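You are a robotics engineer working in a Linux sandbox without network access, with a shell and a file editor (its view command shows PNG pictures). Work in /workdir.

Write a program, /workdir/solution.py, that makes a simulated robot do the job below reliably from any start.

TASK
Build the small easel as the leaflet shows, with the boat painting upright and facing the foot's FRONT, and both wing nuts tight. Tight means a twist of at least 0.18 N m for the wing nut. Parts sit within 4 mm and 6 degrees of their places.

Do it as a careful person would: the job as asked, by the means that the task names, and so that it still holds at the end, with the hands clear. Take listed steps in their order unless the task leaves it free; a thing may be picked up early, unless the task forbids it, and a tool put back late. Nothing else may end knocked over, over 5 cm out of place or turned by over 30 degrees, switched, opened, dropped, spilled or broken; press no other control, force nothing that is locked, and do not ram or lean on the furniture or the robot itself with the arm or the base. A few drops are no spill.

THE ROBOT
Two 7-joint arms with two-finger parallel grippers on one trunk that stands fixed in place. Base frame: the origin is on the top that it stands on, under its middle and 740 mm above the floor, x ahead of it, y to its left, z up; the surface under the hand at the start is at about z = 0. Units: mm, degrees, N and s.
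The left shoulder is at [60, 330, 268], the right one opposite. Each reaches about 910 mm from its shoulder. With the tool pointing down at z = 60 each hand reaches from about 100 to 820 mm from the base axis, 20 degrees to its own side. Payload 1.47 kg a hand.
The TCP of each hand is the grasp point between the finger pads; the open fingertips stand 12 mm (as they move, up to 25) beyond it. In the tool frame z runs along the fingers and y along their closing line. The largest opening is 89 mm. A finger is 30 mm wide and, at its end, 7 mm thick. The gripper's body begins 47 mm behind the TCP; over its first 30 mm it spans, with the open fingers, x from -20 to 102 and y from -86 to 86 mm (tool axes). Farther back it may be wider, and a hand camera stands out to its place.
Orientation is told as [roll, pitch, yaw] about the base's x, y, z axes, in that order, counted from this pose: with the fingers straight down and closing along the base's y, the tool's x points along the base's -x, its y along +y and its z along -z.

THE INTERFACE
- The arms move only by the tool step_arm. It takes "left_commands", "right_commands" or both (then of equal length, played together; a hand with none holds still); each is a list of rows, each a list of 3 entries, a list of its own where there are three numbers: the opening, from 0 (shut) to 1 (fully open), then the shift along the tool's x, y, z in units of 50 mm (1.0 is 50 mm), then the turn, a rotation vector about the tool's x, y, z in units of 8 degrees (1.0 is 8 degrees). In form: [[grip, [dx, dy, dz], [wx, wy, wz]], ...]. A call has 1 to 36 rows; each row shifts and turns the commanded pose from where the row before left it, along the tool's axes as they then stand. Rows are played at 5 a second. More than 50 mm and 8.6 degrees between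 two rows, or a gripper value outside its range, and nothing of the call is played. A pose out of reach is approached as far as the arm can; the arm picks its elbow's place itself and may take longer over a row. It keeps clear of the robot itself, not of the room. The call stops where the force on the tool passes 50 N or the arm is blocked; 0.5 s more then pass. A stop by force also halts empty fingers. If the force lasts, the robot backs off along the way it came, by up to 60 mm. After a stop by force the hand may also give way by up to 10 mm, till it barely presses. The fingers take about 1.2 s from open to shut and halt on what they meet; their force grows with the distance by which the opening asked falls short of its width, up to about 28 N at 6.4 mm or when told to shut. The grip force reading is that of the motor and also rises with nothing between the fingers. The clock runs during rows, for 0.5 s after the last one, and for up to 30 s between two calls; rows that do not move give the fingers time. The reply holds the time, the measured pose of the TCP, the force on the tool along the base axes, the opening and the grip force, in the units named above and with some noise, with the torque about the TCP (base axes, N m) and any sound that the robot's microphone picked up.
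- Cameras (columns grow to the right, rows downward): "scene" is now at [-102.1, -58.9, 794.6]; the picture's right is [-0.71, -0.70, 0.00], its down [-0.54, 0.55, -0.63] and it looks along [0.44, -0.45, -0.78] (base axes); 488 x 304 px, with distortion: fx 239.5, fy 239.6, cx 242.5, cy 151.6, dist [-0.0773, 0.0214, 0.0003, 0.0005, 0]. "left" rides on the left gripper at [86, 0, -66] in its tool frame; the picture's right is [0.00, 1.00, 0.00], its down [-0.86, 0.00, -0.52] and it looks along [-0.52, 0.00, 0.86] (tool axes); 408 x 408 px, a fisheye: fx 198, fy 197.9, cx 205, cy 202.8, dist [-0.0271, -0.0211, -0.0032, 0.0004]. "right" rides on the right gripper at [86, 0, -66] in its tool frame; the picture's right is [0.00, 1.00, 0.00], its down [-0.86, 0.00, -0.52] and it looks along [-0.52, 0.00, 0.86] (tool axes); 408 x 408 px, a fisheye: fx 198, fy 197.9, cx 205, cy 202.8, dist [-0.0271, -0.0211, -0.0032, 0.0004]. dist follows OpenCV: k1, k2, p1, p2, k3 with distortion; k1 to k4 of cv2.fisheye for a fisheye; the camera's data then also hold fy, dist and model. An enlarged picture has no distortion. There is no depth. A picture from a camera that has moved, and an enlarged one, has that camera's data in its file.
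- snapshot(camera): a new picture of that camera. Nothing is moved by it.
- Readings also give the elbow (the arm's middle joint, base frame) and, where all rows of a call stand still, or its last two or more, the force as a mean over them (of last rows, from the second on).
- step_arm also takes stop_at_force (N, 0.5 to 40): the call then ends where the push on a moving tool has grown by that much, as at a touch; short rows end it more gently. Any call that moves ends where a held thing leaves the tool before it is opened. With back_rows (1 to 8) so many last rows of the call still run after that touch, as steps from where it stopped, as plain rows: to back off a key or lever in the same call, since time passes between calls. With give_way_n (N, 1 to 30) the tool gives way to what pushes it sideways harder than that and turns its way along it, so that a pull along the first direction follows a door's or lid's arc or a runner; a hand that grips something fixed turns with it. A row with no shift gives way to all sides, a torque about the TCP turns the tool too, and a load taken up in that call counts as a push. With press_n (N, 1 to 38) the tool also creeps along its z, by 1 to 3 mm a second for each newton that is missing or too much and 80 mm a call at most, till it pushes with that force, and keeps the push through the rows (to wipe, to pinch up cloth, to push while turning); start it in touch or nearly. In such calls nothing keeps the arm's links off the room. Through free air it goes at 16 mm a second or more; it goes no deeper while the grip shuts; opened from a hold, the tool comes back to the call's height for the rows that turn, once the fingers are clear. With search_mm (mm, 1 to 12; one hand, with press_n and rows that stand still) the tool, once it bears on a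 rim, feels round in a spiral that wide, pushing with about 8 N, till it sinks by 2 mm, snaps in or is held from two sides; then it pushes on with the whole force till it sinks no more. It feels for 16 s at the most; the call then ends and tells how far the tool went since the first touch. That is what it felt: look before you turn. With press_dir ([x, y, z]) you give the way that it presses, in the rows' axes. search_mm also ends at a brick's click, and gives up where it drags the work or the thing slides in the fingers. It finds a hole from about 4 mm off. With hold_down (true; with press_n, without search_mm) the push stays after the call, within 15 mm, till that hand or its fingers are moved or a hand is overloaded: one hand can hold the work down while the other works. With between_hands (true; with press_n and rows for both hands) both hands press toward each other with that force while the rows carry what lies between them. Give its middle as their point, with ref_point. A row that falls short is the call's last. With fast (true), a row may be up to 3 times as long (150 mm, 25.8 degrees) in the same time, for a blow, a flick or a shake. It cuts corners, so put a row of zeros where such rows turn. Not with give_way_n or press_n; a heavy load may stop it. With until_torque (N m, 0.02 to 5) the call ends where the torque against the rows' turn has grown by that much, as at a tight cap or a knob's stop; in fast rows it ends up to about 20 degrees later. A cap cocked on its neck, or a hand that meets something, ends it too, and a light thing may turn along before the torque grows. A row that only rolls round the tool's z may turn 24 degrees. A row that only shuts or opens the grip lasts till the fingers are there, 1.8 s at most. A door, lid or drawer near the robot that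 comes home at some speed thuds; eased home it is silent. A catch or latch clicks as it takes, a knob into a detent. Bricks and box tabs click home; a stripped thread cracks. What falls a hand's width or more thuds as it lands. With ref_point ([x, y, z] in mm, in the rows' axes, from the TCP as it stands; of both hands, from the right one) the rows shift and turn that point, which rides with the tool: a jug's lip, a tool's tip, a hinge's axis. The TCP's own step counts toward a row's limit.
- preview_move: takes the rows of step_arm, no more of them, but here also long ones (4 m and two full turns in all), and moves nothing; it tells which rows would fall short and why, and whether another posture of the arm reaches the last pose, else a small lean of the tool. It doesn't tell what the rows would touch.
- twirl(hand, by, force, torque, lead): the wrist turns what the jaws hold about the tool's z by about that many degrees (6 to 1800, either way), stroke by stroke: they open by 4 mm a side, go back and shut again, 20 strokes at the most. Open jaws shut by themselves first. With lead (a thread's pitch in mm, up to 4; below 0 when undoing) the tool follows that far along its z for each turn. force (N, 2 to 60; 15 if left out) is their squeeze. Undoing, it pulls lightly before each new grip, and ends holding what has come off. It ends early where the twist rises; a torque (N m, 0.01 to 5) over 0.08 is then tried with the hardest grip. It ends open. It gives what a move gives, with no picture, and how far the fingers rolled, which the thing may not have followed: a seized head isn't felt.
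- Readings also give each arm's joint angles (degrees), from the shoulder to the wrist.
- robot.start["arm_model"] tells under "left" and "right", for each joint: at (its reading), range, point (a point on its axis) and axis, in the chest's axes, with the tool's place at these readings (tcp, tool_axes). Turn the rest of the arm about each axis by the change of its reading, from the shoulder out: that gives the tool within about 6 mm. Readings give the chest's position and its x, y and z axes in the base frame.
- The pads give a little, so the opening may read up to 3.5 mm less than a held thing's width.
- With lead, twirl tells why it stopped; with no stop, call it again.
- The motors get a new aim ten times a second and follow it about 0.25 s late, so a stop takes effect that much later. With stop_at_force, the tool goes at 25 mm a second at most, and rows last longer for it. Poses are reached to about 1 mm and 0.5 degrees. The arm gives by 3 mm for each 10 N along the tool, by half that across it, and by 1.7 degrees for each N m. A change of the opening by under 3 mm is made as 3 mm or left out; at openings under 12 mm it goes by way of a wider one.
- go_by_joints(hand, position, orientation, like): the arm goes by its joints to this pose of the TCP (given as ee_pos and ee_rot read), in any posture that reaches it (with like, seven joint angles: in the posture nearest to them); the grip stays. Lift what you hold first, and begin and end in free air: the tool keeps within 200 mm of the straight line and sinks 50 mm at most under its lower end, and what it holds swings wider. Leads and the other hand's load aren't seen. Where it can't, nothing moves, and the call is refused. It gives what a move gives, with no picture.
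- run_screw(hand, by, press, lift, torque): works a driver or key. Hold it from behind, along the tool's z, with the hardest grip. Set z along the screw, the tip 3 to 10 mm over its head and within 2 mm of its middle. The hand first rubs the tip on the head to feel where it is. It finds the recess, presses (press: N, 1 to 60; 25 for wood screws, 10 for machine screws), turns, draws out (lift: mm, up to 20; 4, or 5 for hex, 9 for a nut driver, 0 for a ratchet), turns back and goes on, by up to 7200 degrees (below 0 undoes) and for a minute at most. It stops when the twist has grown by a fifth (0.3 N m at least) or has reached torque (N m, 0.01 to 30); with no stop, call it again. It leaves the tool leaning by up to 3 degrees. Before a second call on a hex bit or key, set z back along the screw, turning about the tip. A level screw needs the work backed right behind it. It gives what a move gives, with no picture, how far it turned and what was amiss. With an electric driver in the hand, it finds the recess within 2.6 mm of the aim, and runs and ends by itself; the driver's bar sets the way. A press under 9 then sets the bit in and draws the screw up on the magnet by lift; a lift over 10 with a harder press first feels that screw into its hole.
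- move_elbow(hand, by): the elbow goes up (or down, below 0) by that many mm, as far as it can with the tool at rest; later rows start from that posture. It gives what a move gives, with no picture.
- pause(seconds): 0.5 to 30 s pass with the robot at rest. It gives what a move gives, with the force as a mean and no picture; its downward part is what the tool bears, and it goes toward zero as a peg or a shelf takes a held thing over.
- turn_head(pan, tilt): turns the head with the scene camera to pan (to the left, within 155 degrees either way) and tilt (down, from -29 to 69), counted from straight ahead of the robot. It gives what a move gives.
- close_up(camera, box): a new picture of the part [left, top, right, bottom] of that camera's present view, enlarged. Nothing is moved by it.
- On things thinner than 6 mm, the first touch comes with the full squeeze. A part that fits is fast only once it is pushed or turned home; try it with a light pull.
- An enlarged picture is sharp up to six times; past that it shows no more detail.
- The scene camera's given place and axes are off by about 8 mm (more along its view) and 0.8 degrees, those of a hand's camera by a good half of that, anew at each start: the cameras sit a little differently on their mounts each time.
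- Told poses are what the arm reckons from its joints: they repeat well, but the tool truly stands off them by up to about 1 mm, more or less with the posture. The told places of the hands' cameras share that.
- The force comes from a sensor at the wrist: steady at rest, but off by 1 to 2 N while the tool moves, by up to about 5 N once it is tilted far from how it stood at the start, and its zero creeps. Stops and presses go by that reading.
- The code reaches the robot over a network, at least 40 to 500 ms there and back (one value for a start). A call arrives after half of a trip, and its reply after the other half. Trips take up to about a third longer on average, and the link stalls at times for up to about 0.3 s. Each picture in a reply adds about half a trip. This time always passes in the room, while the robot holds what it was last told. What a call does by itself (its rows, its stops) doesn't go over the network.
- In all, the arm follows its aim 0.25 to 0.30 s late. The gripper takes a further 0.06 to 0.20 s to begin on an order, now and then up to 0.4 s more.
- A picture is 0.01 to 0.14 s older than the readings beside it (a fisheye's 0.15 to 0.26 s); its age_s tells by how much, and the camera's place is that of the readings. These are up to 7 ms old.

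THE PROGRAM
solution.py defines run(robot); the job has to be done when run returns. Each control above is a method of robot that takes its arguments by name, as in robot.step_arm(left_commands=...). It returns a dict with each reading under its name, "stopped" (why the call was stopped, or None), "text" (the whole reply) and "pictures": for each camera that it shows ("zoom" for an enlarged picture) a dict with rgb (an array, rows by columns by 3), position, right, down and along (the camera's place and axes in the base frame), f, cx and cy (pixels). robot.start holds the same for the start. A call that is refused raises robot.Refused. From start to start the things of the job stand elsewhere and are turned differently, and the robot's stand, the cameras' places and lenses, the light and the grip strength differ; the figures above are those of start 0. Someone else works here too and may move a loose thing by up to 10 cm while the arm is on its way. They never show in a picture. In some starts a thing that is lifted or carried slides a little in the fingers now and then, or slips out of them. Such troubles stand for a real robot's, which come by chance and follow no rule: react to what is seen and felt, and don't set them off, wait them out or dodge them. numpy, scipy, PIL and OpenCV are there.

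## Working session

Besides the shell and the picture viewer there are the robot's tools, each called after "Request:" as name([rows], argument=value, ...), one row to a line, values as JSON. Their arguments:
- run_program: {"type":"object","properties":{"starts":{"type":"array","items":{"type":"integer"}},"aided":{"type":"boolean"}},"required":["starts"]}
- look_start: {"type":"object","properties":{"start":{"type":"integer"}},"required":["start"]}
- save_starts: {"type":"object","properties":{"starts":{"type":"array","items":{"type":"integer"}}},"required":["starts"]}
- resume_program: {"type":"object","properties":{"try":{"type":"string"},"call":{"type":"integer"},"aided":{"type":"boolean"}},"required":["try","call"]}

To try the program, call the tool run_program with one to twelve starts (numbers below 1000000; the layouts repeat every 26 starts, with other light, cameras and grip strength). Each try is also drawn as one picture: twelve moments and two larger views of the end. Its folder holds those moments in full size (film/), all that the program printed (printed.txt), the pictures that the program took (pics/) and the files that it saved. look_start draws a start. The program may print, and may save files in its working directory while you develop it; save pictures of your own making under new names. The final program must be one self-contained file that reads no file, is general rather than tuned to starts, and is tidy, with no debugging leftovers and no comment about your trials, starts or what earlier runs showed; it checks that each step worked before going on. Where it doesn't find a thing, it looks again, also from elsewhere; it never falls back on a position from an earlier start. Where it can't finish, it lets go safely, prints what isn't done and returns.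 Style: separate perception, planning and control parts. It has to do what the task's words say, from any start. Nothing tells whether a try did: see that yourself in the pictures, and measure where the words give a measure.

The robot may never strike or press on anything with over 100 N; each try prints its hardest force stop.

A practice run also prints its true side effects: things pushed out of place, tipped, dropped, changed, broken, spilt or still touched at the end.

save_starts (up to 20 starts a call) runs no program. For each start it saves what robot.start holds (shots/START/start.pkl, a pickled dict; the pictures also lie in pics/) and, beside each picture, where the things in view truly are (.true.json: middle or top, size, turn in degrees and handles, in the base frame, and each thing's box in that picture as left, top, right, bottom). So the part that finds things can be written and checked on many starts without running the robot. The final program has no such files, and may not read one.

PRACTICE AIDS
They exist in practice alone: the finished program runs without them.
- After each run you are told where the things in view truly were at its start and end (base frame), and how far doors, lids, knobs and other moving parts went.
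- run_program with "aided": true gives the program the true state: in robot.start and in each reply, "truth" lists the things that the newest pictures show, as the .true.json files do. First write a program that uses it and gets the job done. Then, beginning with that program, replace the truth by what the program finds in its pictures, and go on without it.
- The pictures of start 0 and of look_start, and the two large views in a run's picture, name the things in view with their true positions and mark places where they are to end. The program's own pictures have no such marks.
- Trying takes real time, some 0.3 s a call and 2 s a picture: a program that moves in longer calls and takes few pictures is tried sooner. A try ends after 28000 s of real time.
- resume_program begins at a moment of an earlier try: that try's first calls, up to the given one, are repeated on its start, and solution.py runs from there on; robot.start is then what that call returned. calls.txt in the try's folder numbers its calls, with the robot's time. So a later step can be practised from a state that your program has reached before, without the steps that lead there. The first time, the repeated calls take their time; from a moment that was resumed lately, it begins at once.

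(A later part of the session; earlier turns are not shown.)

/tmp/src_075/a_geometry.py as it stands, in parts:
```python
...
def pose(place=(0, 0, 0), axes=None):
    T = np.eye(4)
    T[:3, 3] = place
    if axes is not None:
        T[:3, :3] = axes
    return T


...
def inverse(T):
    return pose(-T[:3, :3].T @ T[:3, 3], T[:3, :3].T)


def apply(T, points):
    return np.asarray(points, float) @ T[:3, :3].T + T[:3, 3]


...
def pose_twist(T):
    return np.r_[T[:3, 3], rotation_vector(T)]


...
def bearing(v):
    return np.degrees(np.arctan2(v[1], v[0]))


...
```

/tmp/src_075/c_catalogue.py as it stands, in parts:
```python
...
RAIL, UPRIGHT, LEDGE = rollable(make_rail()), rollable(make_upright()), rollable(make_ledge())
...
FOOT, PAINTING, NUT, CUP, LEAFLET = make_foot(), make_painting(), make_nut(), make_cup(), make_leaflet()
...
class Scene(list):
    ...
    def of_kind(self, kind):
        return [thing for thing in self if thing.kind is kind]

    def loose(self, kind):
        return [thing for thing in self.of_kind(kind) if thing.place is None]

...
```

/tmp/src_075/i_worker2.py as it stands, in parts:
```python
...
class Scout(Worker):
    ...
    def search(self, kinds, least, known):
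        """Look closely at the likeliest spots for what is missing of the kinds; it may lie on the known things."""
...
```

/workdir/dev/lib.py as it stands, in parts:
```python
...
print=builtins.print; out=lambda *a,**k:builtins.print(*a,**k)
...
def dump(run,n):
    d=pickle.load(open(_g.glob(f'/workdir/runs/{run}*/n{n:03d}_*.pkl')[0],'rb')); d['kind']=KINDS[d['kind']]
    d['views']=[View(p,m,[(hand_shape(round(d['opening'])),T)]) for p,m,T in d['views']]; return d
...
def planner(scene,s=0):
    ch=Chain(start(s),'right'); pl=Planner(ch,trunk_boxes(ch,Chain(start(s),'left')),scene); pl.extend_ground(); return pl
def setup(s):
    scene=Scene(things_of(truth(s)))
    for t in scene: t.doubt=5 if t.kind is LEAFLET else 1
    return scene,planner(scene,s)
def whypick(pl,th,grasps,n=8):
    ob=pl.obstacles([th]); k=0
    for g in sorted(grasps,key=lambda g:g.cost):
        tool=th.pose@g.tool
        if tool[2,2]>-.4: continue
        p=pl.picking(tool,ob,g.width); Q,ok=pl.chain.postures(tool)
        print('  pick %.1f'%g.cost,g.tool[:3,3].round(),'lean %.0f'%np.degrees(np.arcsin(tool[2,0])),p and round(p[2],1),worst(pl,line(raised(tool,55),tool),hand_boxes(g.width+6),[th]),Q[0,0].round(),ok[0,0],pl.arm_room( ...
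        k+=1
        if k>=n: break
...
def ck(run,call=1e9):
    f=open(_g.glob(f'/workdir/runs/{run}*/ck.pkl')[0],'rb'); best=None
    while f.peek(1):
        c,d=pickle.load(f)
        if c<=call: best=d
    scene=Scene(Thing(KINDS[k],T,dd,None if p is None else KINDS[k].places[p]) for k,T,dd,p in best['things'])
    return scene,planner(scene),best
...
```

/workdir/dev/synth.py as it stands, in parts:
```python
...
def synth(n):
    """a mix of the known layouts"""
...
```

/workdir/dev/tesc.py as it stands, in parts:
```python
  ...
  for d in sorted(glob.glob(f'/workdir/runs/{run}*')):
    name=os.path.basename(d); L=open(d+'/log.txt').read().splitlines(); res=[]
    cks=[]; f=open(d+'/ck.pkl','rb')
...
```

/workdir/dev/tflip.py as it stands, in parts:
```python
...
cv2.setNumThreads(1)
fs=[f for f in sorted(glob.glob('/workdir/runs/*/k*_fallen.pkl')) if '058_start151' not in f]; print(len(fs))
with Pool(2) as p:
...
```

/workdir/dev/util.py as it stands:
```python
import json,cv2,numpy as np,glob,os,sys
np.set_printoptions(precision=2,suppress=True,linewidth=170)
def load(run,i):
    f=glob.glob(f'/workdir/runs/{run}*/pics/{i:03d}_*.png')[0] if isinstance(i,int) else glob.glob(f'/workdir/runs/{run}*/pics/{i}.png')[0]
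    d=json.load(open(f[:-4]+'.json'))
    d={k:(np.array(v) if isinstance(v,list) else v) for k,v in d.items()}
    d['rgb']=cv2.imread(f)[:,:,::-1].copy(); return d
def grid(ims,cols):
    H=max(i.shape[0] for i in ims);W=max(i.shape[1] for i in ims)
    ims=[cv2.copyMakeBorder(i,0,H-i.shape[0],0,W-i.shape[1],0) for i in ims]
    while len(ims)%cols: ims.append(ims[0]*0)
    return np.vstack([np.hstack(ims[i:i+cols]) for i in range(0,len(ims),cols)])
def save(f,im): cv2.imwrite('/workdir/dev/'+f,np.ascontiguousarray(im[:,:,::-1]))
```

View /workdir/dev/o.png

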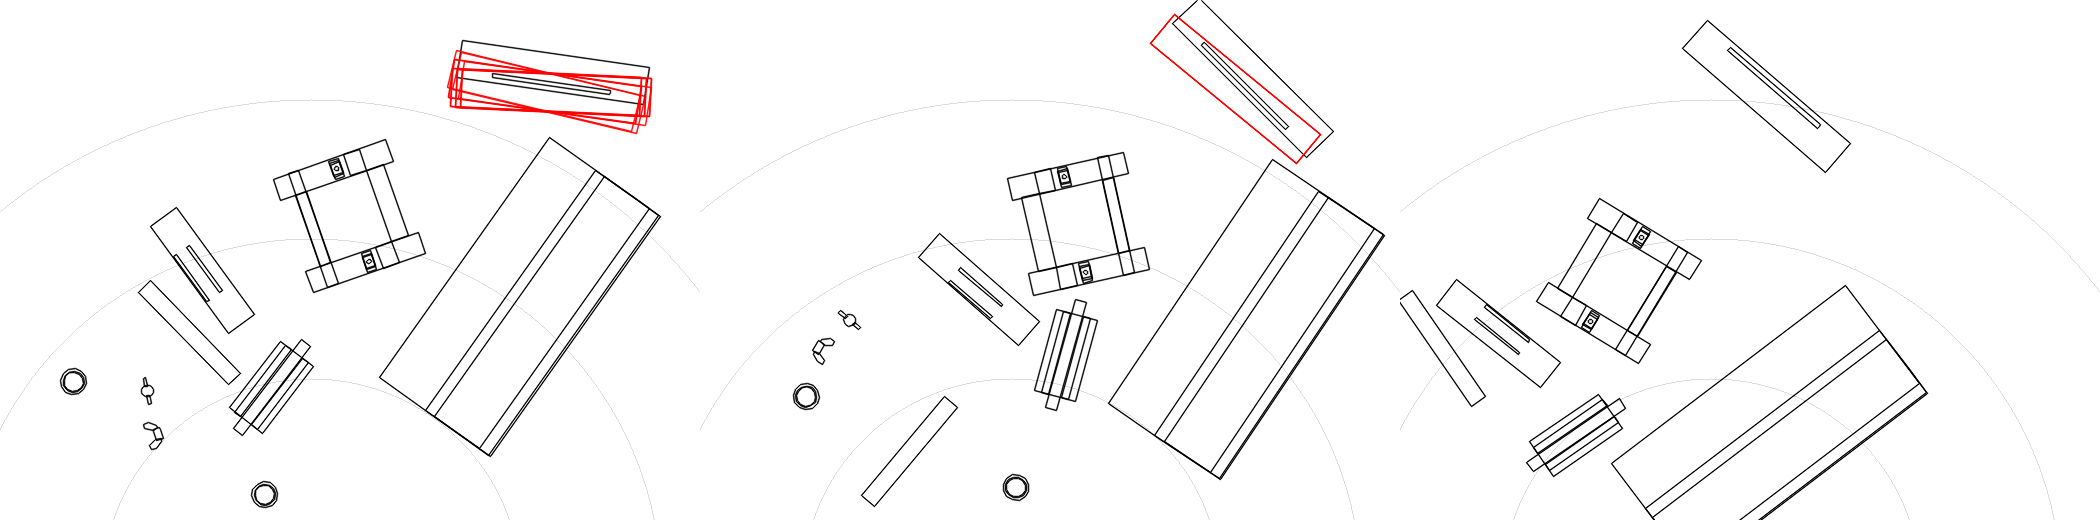

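```bash
cd /workdir/dev; cat > t1.py <<'E'
from lib import *
import glob,re,os
for d in sorted(glob.glob('/workdir/runs/*')):
    name=os.path.basename(d)
    if int(name[:3]) not in (64,65,67,74,75): continue
    L=open(d+'/log.txt').read().splitlines()
    for i,l in enumerate(L):
        m=re.match(r'\[(\d+)\] pulled',l)
        if not m or 'ledge' not in L[i+1]: continue
        c=int(m.group(1)); a=ck(name,c)[0].of_kind(LEDGE)[0]
        n=int(re.search(r'#(\d+)',L[i+1]).group(1)); D=dump(name,n); T=D['views'][0].blockers[0][1]
        rel=inverse(a.pose)@D['guess']; hook=(inverse(D['guess'])@T)
        nxt=[x for x in L[i+1:] if re.match(r'\[\d+\] sight#\d+ ledge sup (0.[6-9]|1)',x)][0]
        real=inverse(D['guess'])@dump(name,int(re.search(r'#(\d+)',nxt).group(1)))['fit']
        print(name,l[l.index('pulled'):],'plan',pose_twist(rel)[[0,1,5]].round(),'hook',hook[:3,3].round()[:2],'lean %.0f'%np.degrees(np.arccos(-hook[2,2])),'off',pose_twist(real)[[0,1,5]].round(1),'' if nxt is L[i+1] else 'LOST')
E
python t1.py; cat > t2.py <<'E'
from lib import *
import synth
scene=synth.synth(108); pl=planner(scene,108%26); Lf=scene.of_kind(LEAFLET)[0]
print(Lf.pose[:3,3],bearing(Lf.pose[:3,0]))
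print('shoulder in leaflet frame',apply(inverse(Lf.pose),pl.chain.shoulder).round())
print([apply(inverse(setup(s)[0].of_kind(LEAFLET)[0].pose),pl.chain.shoulder).round()[:2].tolist() for s in range(26)])
whypick(pl,scene.loose(RAIL)[0],RAIL.grasps,2)
E
python t2.py
```

```text
064_start164 pulled None [ 2.7 -1.3  5.8] 88.7 plan [-15.  53.   0.] hook [-25. -37.] lean 54 off [ 4.4 -5.6 -0.4] 
064_start171 pulled None [ 0.1 -0.3  0.5] 88.9 plan [ 1. 25. -5.] hook [ -1. -39.] lean 42 off [1.2 0.4 0.1] 
064_start172 pulled None [ 1.  -1.2 -0.2] 88.9 plan [  -0. -115.    0.] hook [50. 39.] lean 42 off [-5.1  1.1 -0.1] 
064_start174 pulled None [ 0.8 -0.6  0.5] 88.4 plan [21. 82.  0.] hook [ -0. -38.] lean 42 off [-9.7  2.   2.5] 
064_start176 pulled None [-0.1 -0.4  0.7] 88.4 plan [-1. 85.  0.] hook [ -1. -39.] lean 42 off [-2.4 -0.7  2.2] 
064_start177 pulled None [-0.3 -0.9  0.6] 88.8 plan [  0. 115.   0.] hook [-25. -39.] lean 42 off [ 6.3 -1.   0.1] 
064_start179 pulled None [ 0.7 -0.1  3. ] 88.8 plan [  0. -85.   0.] hook [25. 42.] lean 30 off [ -3.5  31.9 -11.2] 
065_start185 pulled [0.8 0.  0.7] 88.9 plan [-5. 54. 11.] hook [  0. -39.] lean 42 off [-1.7 -1.1  0.9] 
065_start190 pulled [ 2.2 -1.8  5.8] 88.8 plan [-16.  51.   1.] hook [-25. -38.] lean 54 off [ 5.5 -6.7 -1.7] 
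065_start191 pulled [0.3 0.1 2.6] 88.8 plan [ -0. -55.  -0.] hook [-0. 41.] lean 30 off [-1.1 10.8 -1.3] 
065_start192 pulled [0.3 0.7 0.1] 88.8 plan [ -1. -84.  -0.] hook [25. 41.] lean 30 off [-0.4 -0.6  0.3] 
067_start185 pulled [ 0.8  0.1 -0.1] 88.6 plan [11. 84. 16.] hook [ 25. -39.] lean 42 off [-20.1  -0.4   9.6] 
067_start193 pulled [0.3 0.7 0.7] 88.7 plan [  0. -25.   0.] hook [ 1. 42.] lean 30 off [0.2 0.3 0.2] 
067_start194 pulled [ 0.9 -0.6  0.4] 88.8 plan [  1. -25.   5.] hook [-0. 42.] lean 30 off [-0.5  1.7 -0.2] 
067_start195 pulled [ 2.  -0.4  2.3] 88.8 plan [-7. 24. -0.] hook [  1. -41.] lean 30 off [ 3.9 -2.3 -1.6] 
067_start197 pulled [-0.1 -0.5  0. ] 88.9 plan [ 0. 24. -5.] hook [ -0. -39.] lean 42 off [-1.1  2.3  1.3] 
067_start198 pulled [2.1 0.3 2.7] 88.8 plan [  -1. -115.    0.] hook [51. 38.] lean 42 off [-4.   0.9 -3.8] 
067_start200 pulled [ 1.3 -0.8  2.2] 88.9 plan [-11.  84.  16.] hook [ -0. -42.] lean 30 off [ 2.8 -2.7 -6.5] 
067_start202 pulled [0.  0.8 1.1] 88.3 plan [-1. 85.  0.] hook [-25. -40.] lean 42 off [ 1.2 -1.3 -1.3] 
074_start203 pulled [-1.  -0.9 -0.1] 88.3 plan [ 10.  85. -16.] hook [  1. -38.] lean 42 off [ 0.8  0.4 -0.4] 
074_start205 pulled [ 1.1 -1.2  3.8] 88.8 plan [ -0. -85.  -0.] hook [25. 41.] lean 30 off [-2.5 14.  -6.3] 
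074_start211 pulled [ 0.5  1.  -0.7] 88.8 plan [-12.  84.  16.] hook [ 25. -39.] lean 42 off [-2.6 -0.4  3.7] 
074_start214 pulled [ 0.7 -0.7 -0.1] 88.7 plan [-1. 55.  0.] hook [ -1. -38.] lean 42 off [ 0.  -1.2  0.3] 
075_start216 pulled [-0.2 -3.5 -2. ] 88.8 plan [-15.  53.   0.] hook [-50. -39.] lean 42 off [ 19.2  -8.  -24.3] LOST
075_start217 pulled [ 1.4 -1.5  2.4] 88.7 plan [  0. -55.  -0.] hook [-1. 41.] lean 30 off [-1.8  4.4 -3.4] 
075_start218 pulled [ 1.2 -0.8 -2. ] 88.8 plan [  0. -85.   0.] hook [-0. 38.] lean 42 off [0.4 2.1 0.3] 
075_start219 pulled [ 0.4 -0.9  2.8] 88.7 plan [  0. -25.  -0.] hook [-0. 41.] lean 30 off [-1.3  9.2 -4.9] 
075_start220 pulled [ 1.6 -1.9  3.5] 89.0 plan [  0. -55.  -0.] hook [ 0. 41.] lean 30 off [ -2.2  29.5 -11.2] 
075_start221 pulled [ 0.3 -0.3  0.1] 88.7 plan [-8. 24. -0.] hook [  0. -42.] lean 30 off [ 5.3 -0.5  0. ] 
075_start223 pulled [2.7 0.3 2.2] 88.8 plan [-0. 25. -5.] hook [  0. -38.] lean 42 off [ 1.5 -1.2 -1.2] 
075_start224 pulled [ 1.1 -0.5  2.1] 88.8 plan [   1. -115.    0.] hook [50. 40.] lean 42 off [-22.8  10.9 -28.8] LOST
075_start226 pulled [0.2 0.  0.2] 88.4 plan [21. 82. -0.] hook [  1. -39.] lean 42 off [-9.5 -1.9  0.7] 
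[ 288.18 -411.84    0.  ] 127.25115624093945
shoulder in leaflet frame [203. 132. 268.]
[[303.0, 50.0], [351.0, 118.0], [385.0, 39.0], [505.0, 47.0], [394.0, 26.0], [463.0, 50.0], [404.0, 181.0], [377.0, 94.0], [367.0, 98.0], [359.0, 151.0], [371.0, 172.0], [451.0, -79.0], [426.0, 69.0], [371.0, 130.0], [433.0, 44.0], [409.0, 30.0], [494.0, -20.0], [384.0, -7.0], [420.0, 94.0], [379.0, 76.0], [383.0, 48.0], [486.0, 132.0], [424.0, 106.0], [347.0, 108.0], [399.0, 114.0], [389.0, 19.0]]
  pick 0.0 [ 0.  0. 29.] lean 0 None [(4.0, 'table', 0), (15.3, 'wing nut', 1)] [ 68.  21.   0. 126.  -0.  33. -42.] True [-5.]
  pick 0.0 [ 0.  0. 29.] lean 0 None [(4.0, 'table', 0), (15.3, 'wing nut', 5)] [ 68.  21.   0. 126.  -0.  33. 138.] True [-5.]
```

```bash
cd /workdir/dev; ps aux | grep tplan | head; cat tplan.syn2 | tail -50; wc -l src/*.py
```

```text
agent    16929  0.0  0.0   7696  3268 ?        S    09:49   0:00 timeout 3400 python tplan.py 121 122 123 124 125 126 127 128 129 130 131 132 133 134 135 136 137 138 139 140 141 142 143 144 145 146 147 148 149 150 151 152 153 154 155 156 157 158 159
agent    16978  0.0  0.0   4320  2672 ?        S    09:51   0:00 grep tplan
121  [ledg:4/6.7] back:0/0.2 upri:0/0.4 upri:0/0.4 ledg:0/1.0 pain:1/2.0 canv:0/0.1 head:0/1.1 wing:0/0.5 wing:0/0.8 dipp:1/1.4 dipp:1/2.2 40s out [-63, -61, -47] [-63, -61, -47]
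   106 src/a_geometry.py
   188 src/b_shapes.py
   354 src/c_catalogue.py
   258 src/d_vision.py
   322 src/e_search.py
   109 src/f_kinematics.py
   577 src/g_planning.py
   145 src/h_control.py
   273 src/i_worker.py
   172 src/i_worker2.py
   326 src/j_job.py
  2830 total
```

```bash
cd /workdir/dev; cat src/g_planning.py
```

```text
# ======================================================================================
# Planning, part 2: free ways, grasps and places to look from
# ======================================================================================

TABLE = Boxes.of([box(-2000, 2000, -2000, 2000, -100, 0)])
# The room behind the leaflet, in its frame. The table ends there, and furniture may stand close by.
BACKSTAGE = Boxes.of([box(-800, 800, 220, 1200, 0, 1200)])
PARKED = np.array([-25.0, -30, 0, 105, 0, 105, -25])
HOVER = 55
SWIVELS = (0, 35, -35, 65, -65)
LIFT = 45
# The poses in which the left hand holds a long part by its end, to roll it over.
CLUTCHES = [pose((335, 55, 190), np.c_[Z, -X, -Y]) @ turn(Z, roll) for roll in range(0, 360, 90)]


def raised(T, height):
    return shift(z=height) @ T


def line(A, B, step=8.0):
    """Poses along the straight way between two poses."""
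    distance, angle = apart(A, B)
    return np.array([between(A, B, share) for share in np.linspace(0, 1, int(max(distance / step, angle / 4)) + 2)])


def trunk_boxes(working, idle):
    """What the working arm must not meet of the robot: its own pedestal, the head's mast and the parked arm."""
    pedestals = [box(x - 22, x + 22, y - 22, y + 22, 0, z + 20) for x, y, z in (working.shoulder, idle.shoulder)]
    parked = idle.links(PARKED) + hand_boxes(WIDEST).at(idle.forward(PARKED)[0])
    return Boxes.of(pedestals + [box(-10, 10, -10, 10, 0, 900)], radius=42) + parked.at(np.eye(4), 22)


def nearest_place(scene, kind, T):
    return min(scene.free_places(kind), key=lambda place: apart(scene.foot.pose @ place, T)[0])


def letting_go(kind, grasp, target):
    """The tool's pose for leaving a thing in the target pose.

    A wing nut that was taken from the side is left tipped on its rim, from where it falls upright.
    One that is rolled onto its side is let go a few mm up, where the fingers just clear the table.
    """
    tool = target @ grasp.tool
    if kind is not NUT:
        return tool
    if target[2, 2] < 0.5:
        return raised(tool, np.clip(1 - apply(tool, hand_shape(grasp.width).corners)[:, 2].min(), 0, 5))
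    rim = pose(target[:3, 3] + 8.5 * tool[:3, 2])
    return tool if tool[2, 2] < -0.4 else rim @ turn(np.cross(Z, tool[:3, 2]), 32) @ inverse(rim) @ tool


def tipping(seat, side):
    """The back rail's poses as it hangs tipped over its slots, dips an edge in, squares the foot and is righted."""
    edge = shift(y=8 * side, z=12)
    steps = np.vstack([(15, -2.2, 34), np.linspace((15, -2.2, 10), (15, 1.8, 10), 5),
                       np.linspace((12.5, 1.9, 10), (0, 2.4, 10), 6)])
    return np.array([seat @ shift(y=side * aside, z=height) @ edge @ turn(X, -side * tilt) @ inverse(edge)
                     for tilt, aside, height in steps])


@dataclass
class Transfer:
    """How to bring a thing to a target pose: the grasp, the jaws' opening round it, and the postures over both ends.

    Without an `entry` posture the thing is not lifted but pulled over the table.
    """

    thing: Thing
    target: np.ndarray
    grasp: Grasp
    opening: float
    hover: np.ndarray
    entry: np.ndarray
    cost: float


@dataclass
class Outlook:
    """A part's turn in a rehearsal: a planner for the scene as it would be then, the part's double, and the cost."""

    planner: 'Planner'
    double: Thing
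    cost: float

    def cost_from(self, T, moved=None):
        """The cost of building the part in if it, or another thing of the scene, lay in this pose."""
        scene = self.planner.scene
        moved = moved or self.double
        before = [thing.pose for thing in scene]
        scene.move(moved, T)
        transfer = self.planner.fitting(self.double)
        for thing, earlier in zip(scene, before):
            thing.pose = earlier
        return transfer.cost if transfer else np.inf


class Planner:
    """Plans for one arm among the things on the table."""

    SLACK = 14
    ROOM = 16
    FINGER_ROOM = 18
    AWKWARD = 8

    def __init__(self, chain, trunk, scene):
        self.chain, self.trunk, self.scene = chain, trunk, scene
        self.fog = Boxes.of([])
        self.known = {}
        self.shunned = []
        self.ground = np.vstack([ring(60, 0, *chain.shoulder[:2] * [1, side]) for side in (1, -1)])[:, :2]

    def among(self, scene):
        """A planner for the same arm at the same table, with other things on it."""
        planner = Planner(self.chain, self.trunk, scene)
        planner.ground = self.ground
        return planner

    def extend_ground(self):
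        """The table is sure to reach from the robot's pedestals to wherever a thing has been seen on it."""
        points = np.vstack([self.ground] + [thing.corners[:, :2] for thing in self.scene])
        self.ground = points[ConvexHull(points).vertices]

    def beyond(self, points):
        """How far the points lie outside the sure part of the table."""
        borders = ConvexHull(self.ground).equations
        return (points[..., :2] @ borders[:, :2].T + borders[:, 2]).max(-1)

    def expect_unknown(self, height):
        """Keep off everything up to this height, all round the arm's pedestal, for what may stand there unseen."""
        sides = [shift(*self.chain.shoulder[:2]) @ turn(Z, angle) for angle in range(0, 360, 90)]
        self.fog = Boxes.of([box(180, 2000, -2000, 2000, 0, height)] if height else []).at(sides)

    def things(self, without=()):
        """The boxes of the table, which comes first, and of the things."""
        wanted = [thing for thing in self.scene if thing not in without]
        return sum((thing.kind.shape.boxes.at(thing.pose, thing.doubt) for thing in wanted), TABLE)

    def obstacles(self, without=()):
        return self.things(without) + self.fog

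    def surroundings(self, obstacles):
        """The obstacles, and whatever else the hand has to keep off."""
        return obstacles + self.trunk + BACKSTAGE.at([leaflet.pose for leaflet in self.scene.of_kind(LEAFLET)])

    def tool_room(self, tools, bulk, obstacles):
        """The room that is left round `bulk`, boxes that ride with the tool, at each of the poses."""
        return bulk.at(tools).gaps(self.surroundings(obstacles)).reshape(-1, len(bulk.radii)).min(1)

    def arm_room(self, postures, obstacles):
        """The room round the arm's links in each of the postures."""
        count = len(np.atleast_2d(postures))
        return self.chain.links(postures).gaps(obstacles + self.trunk[1:]).reshape(-1, count).min(0)

    def strain(self, postures):
        """A cost that grows toward the joints' limits, the stretched arm and the folded wrist."""
        q = np.atleast_2d(postures)
        excess = [45 - self.chain.slack(q), 0.5 * (q[:, 3] - 150), 45 - q[:, 3], q[:, 5] - 105, -35 - q[:, 5],
                  0.5 * (np.abs(q[:, 4]) - 75), 0.6 * (22 - np.abs(q[:, 5])), 0.3 * np.abs(q[:, 2])]
        return (np.maximum(excess, 0) / 8).sum(0)

    def allowed(self, postures):
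        q = np.atleast_2d(postures)
        return (self.chain.slack(q) > self.SLACK) & (q[:, 3] > 30) & (q[:, 3] < 177) & (q[:, 1] > -80) & (q[:, 5] < 132)

    def can_follow(self, tools, posture, obstacles):
        """The postures in which the arm follows the poses from about this one, or None if it can't."""
        q, reached = self.chain.solve(tools, np.tile(posture, (len(tools), 1)))
        steady = np.abs(np.diff(q, axis=0)).max(initial=0) < 25
        possible = reached.all() and steady and self.allowed(q).all()
        return q if possible and self.arm_room(q, obstacles).min() > 0 else None

    def is_open(self, tools, posture, bulk, obstacles):
        """Whether the arm can follow the poses from about this posture, with a little room round the tool."""
        roomy = self.tool_room(tools, bulk, obstacles).min() > 3
        return roomy and self.can_follow(tools, posture, obstacles) is not None

    def posture_for(self, tools, obstacles):
        """The easiest posture at the first pose from which the arm can follow all of them, and its strain."""
        best = None, np.inf
        for swivel in SWIVELS:
            options, reached = self.chain.postures(tools[0], swivel)
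            ways = [self.can_follow(tools, posture, obstacles) for posture in options[reached]]
            best = min([best] + [(q[0], self.strain(q).max()) for q in ways if q is not None], key=lambda way: way[1])
            if best[1] < self.AWKWARD or not (swivel or reached.any()):
                break
        return best

    def escape(self, tool, bulk, obstacles, posture=None):
        """The end of a short straight way out into free room, or None.

        The way keeps a margin from each obstacle, or else comes no nearer to it than it starts.
        """
        around = self.surroundings(obstacles)
        gaps = around.gaps(bulk.at(tool))
        if gaps.min() >= self.ROOM:
            return tool
        back, inward = -tool[:3, 2], unit((self.chain.shoulder - tool[:3, 3]) * [1, 1, 0])
        sideways = [unit(Z * rise + side) for rise in (0.7, 0.1) for side in ring(1, 0, count=12)]
        narrow = [(direction, 1.5) for direction in [Z, back, unit(Z + inward)] + sideways]
        for direction, margin in [(Z, 5), (back, 5)] + narrow:
            tools = np.array([pose(direction * length) @ tool for length in range(0, 260, 5)])
            free = np.argmax(self.tool_room(tools, bulk, obstacles) >= self.ROOM)
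            swollen = replace(around, radii=around.radii + np.minimum(gaps - 0.5, margin))
            if free and bulk.at(tools[:free]).gaps(swollen).min() > 0:
                if posture is None:
                    return tools[free]
                first = 0 if self.allowed(posture)[0] else free
                if self.can_follow(tools[first:free + 1], posture, TABLE) is not None:
                    return tools[free]
        return None

    def _waypoints(self, posture):
        """Postures with the tool higher up, nearer to the shoulder or farther off, and to either side."""
        tool = self.chain.forward(posture)[0][0]
        reach = (tool[:3, 3] - self.chain.shoulder) * [1, 1, 0]
        steps = [*itertools.product((50, 110, 180, 260, 340), (0, 0.15, 0.35, -0.4), [0]),
                 *itertools.product((0, 120, 240), (0.03, 0.2), (-110, 110))]
        tools = np.array([pose(Z * rise - share * reach + aside * np.cross(Z, unit(reach))) @ tool
                          for rise, share, aside in steps])
        q, ok = self.chain.solve(tools, np.tile(posture, (len(tools), 1)))
        return q[ok & self.allowed(q)]

    def route(self, start, goal, bulk, obstacles, laden):
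        """Postures by way of which the arm gets from one posture to another, or None. A load is kept over the table."""
        nodes = np.vstack([start, goal, *map(self._waypoints, (start, goal, (start + goal) / 2))])
        tools = self.chain.forward(nodes)[0]
        places = tools[:, :3, 3]
        lengths = np.linalg.norm(nodes[:, None] - nodes, axis=2)
        lengths += 0.3 * np.linalg.norm(places[:, None] - places, axis=2) + 15
        if laden:
            halfway = self.chain.forward((nodes[:, None] + nodes).reshape(-1, 7) / 2)[0]
            halfway = halfway[:, :3, 3].reshape(len(nodes), -1, 3)
            outside = np.maximum(self.beyond(halfway), np.add.outer(*[self.beyond(places) / 2] * 2))
            lengths *= 1 + np.maximum(outside + 40, 0) / 40
        ends_room = self.tool_room(tools[:2], bulk, obstacles)

        def wanted(points):
            away = np.linalg.norm(points[:, None] - places[:2], axis=2)
            return np.minimum(np.minimum(ends_room - 1, 6) + 0.15 * away, self.ROOM).min(1)

        def free(a, b):
            count = int(np.abs(nodes[a] - nodes[b]) @ [12, 12, 6, 8, 4, 5, 2.5] / 22) + 3
            q = np.linspace(nodes[a], nodes[b], count)
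            passed = self.chain.forward(q)[0]
            return ((self.tool_room(passed, bulk, obstacles) >= wanted(passed[:, :3, 3])).all()
                    and self.arm_room(q, obstacles).min() > min(0, self.arm_room(start, obstacles)[0] - 1))

        cramped = self.tool_room(tools, bulk, obstacles) < wanted(places)
        lengths[cramped] = lengths[:, cramped] = np.inf
        checked = set()
        for _ in range(600):
            total, before = dijkstra(lengths, indices=0, return_predecessors=True)
            if not np.isfinite(total[1]):
                break
            path = [1]
            while path[0]:
                path.insert(0, before[path[0]])
            for a, b in sorted(zip(path, path[1:]), key=min):
                if (a, b) not in checked and not free(a, b):
                    lengths[a, b] = lengths[b, a] = np.inf
                    lengths[[a, b]] += 3
                    break
                checked.add((a, b))
            else:
                return nodes[path[1:]]
        return None

    def way(self, start, goal, bulk, obstacles, laden=False):
        """A whole way between two postures: a pose to leave by, postures to pass, and the last pose; or None."""
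        ends = []
        for posture in (start, goal):
            tool = self.chain.forward(posture)[0][0]
            clear = self.escape(tool, bulk, obstacles, posture)
            clear = tool if clear is None else clear
            ends.append((tool, clear, self.chain.solve(clear, posture)[0][0]))
        postures = self.route(ends[0][2], ends[1][2], bulk, obstacles, laden)
        return None if postures is None else (ends[0][1], postures, ends[1][0])

    def _once(self, method, tool, obstacles, *more):
        """The method's result for this tool pose among these obstacles, worked out only once."""
        surroundings = hash(obstacles.frames.tobytes() + obstacles.radii.tobytes())
        key = method.__name__, (tool.round(2) + 0).tobytes(), surroundings
            self.known[key] = method(tool, obstacles, *more)

    def picking(self, tool, obstacles, width):
        """The jaws' opening, the posture over the thing and a cost for taking hold in this pose; or None."""
        if tool[2, 2] > -0.4:
            return None
        if self.tool_room(tool, hand_boxes(width), obstacles)[0] < 0.5:
            return None
        way = line(raised(tool, HOVER), tool)
        for narrowness, spare in enumerate((22, 14, 9, 6)):
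            opening = min(width + spare, WIDEST)
            if self.tool_room(way, hand_boxes(opening), obstacles[1:]).min() > min(spare / 4, 3):
                posture, strain = self.posture_for(way, obstacles)
                return None if posture is None else (opening, posture, strain + narrowness + 12 * abs(tool[2, 1]))
        return None

    def placing(self, tool, obstacles, width, kind, target):
        """The posture over the target and a cost for letting go in this pose; None if it won't do."""
        opened = hand_boxes(min(width + 8, WIDEST))
        if self.tool_room(tool, opened, obstacles)[0] < 0.3:
            return None
< truncated lines 308-339 >
...tool = thing.pose @ grasp.tool
            pick = self._once(self.picking, tool, obstacles, grasp.width)
            if pick:
                yield grasp, pick[0], pick[1], pick[2] + self.wariness(tool)

    def placings(self, kind, grasp, targets, obstacles):
        """The targets at which a thing can be let go from this grasp, each with what `placing` tells."""
        for target in targets:
            tool = letting_go(kind, grasp, target)
            place = self._once(self.placing, tool, obstacles, grasp.width, kind, target)
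            if place:
                yield target, place[0], place[1] + self.wariness(tool)

    def transfer(self, thing, targets, grasps):
        """The best way to bring the thing to one of the target poses, or None."""
        obstacles, headroom = self.obstacles([thing]), self.headroom(thing)
        best = None
        for grasp, opening, hover, taking in self.picks(thing, grasps, obstacles) if headroom > 0 else ():
            if best and grasp.cost >= best.cost - 0.3:
                break
            if not best or grasp.cost + taking < best.cost:
                for target, entry, leaving in self.placings(thing.kind, grasp, targets, obstacles):
                    cost = grasp.cost + taking + leaving + np.abs(hover - entry).max() / 300
                    if not best or cost < best.cost:
                        best = Transfer(thing, target, grasp, opening, hover, entry, cost)
        return best and replace(best, cost=best.cost + self.AWKWARD * (headroom < LIFT))

    def targets(self, kind):
        turns = [turn(Z, angle) for angle in range(0, 360, 20)] if kind is NUT else kind.twins
        return [self.scene.foot.pose @ place @ T for place in self.scene.free_places(kind) for T in turns]

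    def fitting(self, thing):
        """The best way to build the thing in from where it lies, or None."""
        return self.transfer(thing, self.targets(thing.kind), thing.kind.grasps)

    def passable(self, transfer):
        """Whether there is a way for the arm between the transfer's ends, with the thing in hand."""
        thing, grasp = transfer.thing, transfer.grasp
        bulk = hand_boxes(grasp.width) + thing.kind.shape.boxes.at(inverse(grasp.tool))
        return self.way(transfer.hover, transfer.entry, bulk, self.obstacles([thing])) is not None

    def next_fitting(self, kind):
        """The best way to build in any loose part of this kind, or None."""
        for _ in range(6):
            transfers = filter(None, map(self.fitting, self.scene.loose(kind)))
            best = min(transfers, key=lambda transfer: transfer.cost, default=None)
            if best is None or self.passable(best):
                return best
            self.shunned.append((best.target @ best.grasp.tool, 3))
        return None

    def rehearse(self):
        """Go through the remaining steps in thought; returns an outlook for each part, in their order."""
        outlooks = {}
        scene = self.scene.copy()
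        for kind in itertools.takewhile(lambda kind: scene.loose(kind), scene.steps_left()):
            planner = self.among(scene)
            transfer = planner.next_fitting(kind)
            nearest = min(scene.loose(kind), key=lambda thing: np.linalg.norm(thing.middle - self.chain.shoulder))
            double = transfer.thing if transfer else nearest
            outlooks[self.scene[scene.index(double)]] = Outlook(planner, double, transfer.cost if transfer else np.inf)
            place = nearest_place(scene, kind, transfer.target if transfer else double.pose)
            built = Thing(kind, scene.foot.pose @ place, 0.5, place)
            scene = Scene(built if thing is double else replace(thing) for thing in scene)
        return outlooks

    def free_spots(self, thing, reserved, rest):
        """Poses in which the thing would lie clear of the others and of the finished easel, the handiest first."""
        kind, shoulder = thing.kind, self.chain.shoulder
        grid = np.array(list(itertools.product(np.arange(100, 800, 25.0), np.arange(-900, 400, 25.0))))
        reach = np.linalg.norm(grid - shoulder[:2], axis=1)
        lying = np.array([kind.resting(0, 0, yaw, rest) for yaw in range(0, 360 // kind.likeness(rest), 20)])
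        spots = np.array([shift(*place) @ lying for place in grid[(reach > 240) & (reach < 700)]]).reshape(-1, 4, 4)
        bounds = np.c_[kind.shape.corners.min(0), kind.shape.corners.max(0)]
        corners = box_corners(bounds) @ spots[:, :3, :3].transpose(0, 2, 1) + spots[:, None, :3, 3]
        spots = spots[self.beyond(corners).max(1) < 0]
        easel = sum((part.shape.boxes.at(self.scene.foot.pose @ part.places, 15) for part in (LEDGE, UPRIGHT)),
                    self.trunk)
        room = Boxes.of([bounds]).at(spots).gaps(self.obstacles([thing])[1:] + easel + reserved, 50)
        middles = spots[:, :3, :3] @ kind.shape.middle + spots[:, :3, 3]
        effort = (np.linalg.norm(middles - thing.middle, axis=1) / 4 - 3 * room
                  + np.abs(np.linalg.norm(middles - shoulder, axis=1) - 540) / 3)
        order = np.argsort(effort)
        spots = spots[order[room[order] > 12]]
        return [*spots[:12], *spots[12::max(len(spots) // 60, 1)]]

    def carrying(self, thing, outlook, cost, reserved=Boxes.of([])):
        """A way to carry the thing to where building it in costs less than `cost`, or None.

        A cup or a wing nut that lies upside down can only be turned a part of the way at first.
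        """
        kind, later = thing.kind, outlook.planner
        picks = self.picks(thing, kind.grasps + kind.carries, self.obstacles([thing]))
        grasps = [pick[0] for pick in itertools.islice(picks, 30)]
        targets, obstacles = later.targets(kind), later.obstacles([outlook.double])
        if not any(grasp.cost + effort < cost for grasp in kind.grasps
                   for _, _, effort in later.placings(kind, grasp, targets, obstacles)):
            return None
        rest = kind.next_rest(thing.pose) if kind in (NUT, CUP) else 0
        best, least = None, np.inf
        for spot in self.free_spots(thing, reserved, rest) if grasps else ():
            onward = 0 if rest else outlook.cost_from(spot)
            if onward >= min(cost, least):
                continue
            transfer = self.transfer(thing, [spot @ twin for twin in kind.twins], grasps)
            if transfer and onward + transfer.cost / 2 < least and self.passable(transfer):
                best, least = transfer, onward + transfer.cost / 2 - 0.7
                if least < 2.3:
                    break
        return best

    def laying_down(self, thing, grasp):
        """The posture over a free spot for the thing in hand, and its pose there; or None."""
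        spots = [spot @ twin for spot in self.free_spots(thing, Boxes.of([]), 0) for twin in thing.kind.twins]
        ways = itertools.islice(self.placings(thing.kind, grasp, spots, self.obstacles([thing])), 10)
        return next(((entry, target) for target, entry, _ in sorted(ways, key=lambda way: way[2])), None)

    def beside_left_hand(self):
        """A planner that keeps clear of the left hand in all its rolls."""
        planner = self.among(self.scene)
        planner.fog, planner.shunned = hand_boxes(70).at(CLUTCHES), self.shunned
        return planner

    def handing_over(self, thing):
        """How to bring a long part that lies the wrong way up to where the left hand can take its end; or None."""
        poses = [clutch @ inverse(end.tool) for clutch in CLUTCHES for end in thing.kind.ends]
        targets = [T for T in poses if T[2, :3] @ thing.pose[2, :3] > 0.7]
        return self.beside_left_hand().transfer(thing, targets, thing.kind.rolled) if targets else None

    def taking_back(self, thing, tool):
        """The grasp on a part in the left hand that is nearest to this pose of the tool, or None."""
        planner = self.beside_left_hand()
        picks = planner.picks(thing, thing.kind.grasps + thing.kind.carries, planner.obstacles([thing]))
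        grasps = [pick[0] for pick in picks]
        return min(grasps, key=lambda grasp: grasp.cost + apart(tool, thing.pose @ grasp.tool)[1] / 12, default=None)

    def pulls(self, thing, lengths, bends):
        """The ways to pull the thing over the table toward the robot, straight or in a bow of so many degrees a mm."""
        group = self.scene.with_riders(thing)
        obstacles = self.obstacles(group)
        parts = self.things([other for other in self.scene if other in group or other.kind not in LEAFLET_STEPS])[1:]
        inward = unit((self.chain.shoulder - thing.middle) * [1, 1, 0])
        picks = self.picks(thing, thing.kind.pulls, self.obstacles([thing]))
        for grasp, opening, hover, effort in itertools.islice(picks, 8):
            tool = thing.pose @ grasp.tool
            bulk = sum((other.kind.shape.boxes.at(inverse(tool) @ other.pose) for other in group), hand_boxes(opening))
            room = min(self.tool_room(tool, bulk, obstacles[1:])[0] - 0.5, 8)
            ahead = inward if grasp.closes else unit(-tool[:3, 2] * [1, 1, 0])
            slants, share = ((0, 35, -35, 65, -65), 1) if grasp.closes else ((0, 14, -14), 0.45)
            for slant, curl in itertools.product(slants, share * np.array(bends)):
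                for length in lengths:
                    step = apply(turn(Z, slant + curl * length / 2), ahead) * length
                    moved = pose(thing.middle + step) @ turn(Z, curl * length) @ pose(-thing.middle)
                    way = line(tool, moved @ tool, 15)
                    if unit(step) @ inward < 0.3 or self.tool_room(way, bulk, obstacles[1:]).min() < room:
                        break
                    crowding = thing.kind.shape.boxes.at(moved @ thing.pose).gaps(parts).min() < self.FINGER_ROOM
                    if not crowding and self.can_follow(way, hover, obstacles) is not None:
                        cost = grasp.cost + effort + length / 60 + 0.7 * bool(slant) + 0.7 * bool(curl)
                        yield Transfer(thing, moved @ thing.pose, grasp, opening, hover, None, cost)

    def pulling(self, thing, outlook):
        """The best pull after which a far part can be built in, or at least be lifted; or None."""
        obstacles = self.obstacles([thing])
        best, least = None, outlook.cost - 3
        for pull in sorted(self.pulls(thing, range(30, 220, 30), (0, 0.4, -0.4)), key=lambda pull: pull.cost):
            if pull.cost / 2 > least - 0.5:
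                break
            picks = self.picks(replace(thing, pose=pull.target), thing.kind.grasps + thing.kind.carries, obstacles)
            lifting = min((grasp.cost + effort for grasp, _, _, effort in itertools.islice(picks, 4)), default=np.inf)
            cost = min(outlook.cost_from(pull.target), self.AWKWARD + lifting) + pull.cost / 2
            if cost < least:
                best, least = pull, cost
        return best

    def pulling_easel(self, outlook):
        """A short pull on the easel's foot that brings a part's place within reach, or None."""
        pulls = list(self.pulls(self.scene.foot, [42], (0, 0.3, -0.3, 0.58, -0.58)))
        costs = [outlook.cost_from(pull.target, outlook.planner.scene.foot) + pull.cost / 4 for pull in pulls]
        return pulls[np.argmin(costs)] if min(costs, default=np.inf) < outlook.cost else None

    def room_needed(self, thing, outlooks):
        """The room that has to be free for the fingers round a part or, if it lies far off, for pulling it nearer."""
        alone = Scene(other for other in self.scene if other is thing or other not in outlooks)
        pull = self.among(alone).pulling(thing, outlooks[thing])
        if pull is None:
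            return thing.kind.shape.boxes.at(thing.pose, self.FINGER_ROOM)
        moving = hand_boxes(pull.opening).at(pull.grasp.tool) + thing.kind.shape.boxes
        way = moving.at(line(thing.pose, pull.target, 20), 10)
        return way + thing.kind.shape.boxes.at(pull.target, self.FINGER_ROOM)

    def detour(self, thing, outlooks):
        """The next move that helps a part which could hardly be built in from where it lies, or None."""
        outlook = outlooks[thing]
        transfer = (self.handing_over(thing) or self.carrying(thing, outlook, outlook.cost - 3)
                    or self.pulling(thing, outlook))
        bearable = outlook.cost < np.inf and not thing.kind.pulls
        if transfer or bearable or outlook.planner.pulling(outlook.double, outlook):
            return transfer
        room = self.room_needed(thing, outlooks)
        in_the_way = [other for other in outlooks
                      if other is not thing and other.kind.shape.boxes.at(other.pose).gaps(room).min() < 0]
        clearings = (self.carrying(other, outlooks[other], 2 * self.AWKWARD, room) for other in in_the_way)
        return next(filter(None, clearings), None)

    def preparation(self):
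        """The next move that has to come before the next step, for its sake or a later one's; or None."""
        outlooks = self.rehearse()
        hindered = (thing for thing, outlook in outlooks.items() if outlook.cost > self.AWKWARD)
        transfer = next(filter(None, (self.detour(thing, outlooks) for thing in hindered)), None)
        first = next(iter(outlooks.values()), None)
        return transfer or (self.pulling_easel(first) if first and first.cost == np.inf else None)

    def regripping(self, nut):
        """How to take hold again of a nut on its stud, with the wrist free to turn it on; or None."""
        picks = self.picks(nut, NUT.grasps, self.obstacles([nut, *self.scene.built(UPRIGHT)]))
        transfers = [Transfer(nut, nut.pose, grasp, opening, hover, None, abs(self.chain.roll(hover) + 10))
                     for grasp, opening, hover, _ in picks]
        return min(transfers, key=lambda transfer: transfer.cost, default=None)

    def stations(self, target, distance, slants, bulk, bearings=range(0, 360, 30)):
        """Postures from which the hand's camera has the target in plain sight, the easiest first.

        A slant is the angle between the line of sight and the vertical; above 0 the tool leans further than the camera.
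        """
        obstacles = self.obstacles()
        eyes = np.array([pose(target) @ turn(Z, way) @ pose(axes=TOOL_DOWN) @ turn(Y, 31 - slant)
                         @ pose(axes=CAMERA[:3, :3]) @ shift(z=-distance) for slant in slants for way in bearings])
        tools = eyes @ inverse(CAMERA)
        near = target + unit(eyes[:, :3, 3] - target) * 75
        good = self.tool_room(tools, bulk, obstacles) > self.ROOM
        good &= capsules(eyes[:, :3, 3], near, 4).gaps(self.things()) > 0
        if not good.any():
            return np.zeros((0, 7))
        q, reached = self.chain.postures(tools[good])
        q = q[reached]
        if len(q):
            q = q[self.allowed(q) & (self.arm_room(q, obstacles) > 5)]
        return q[np.argsort(self.strain(q), kind='stable')]
```

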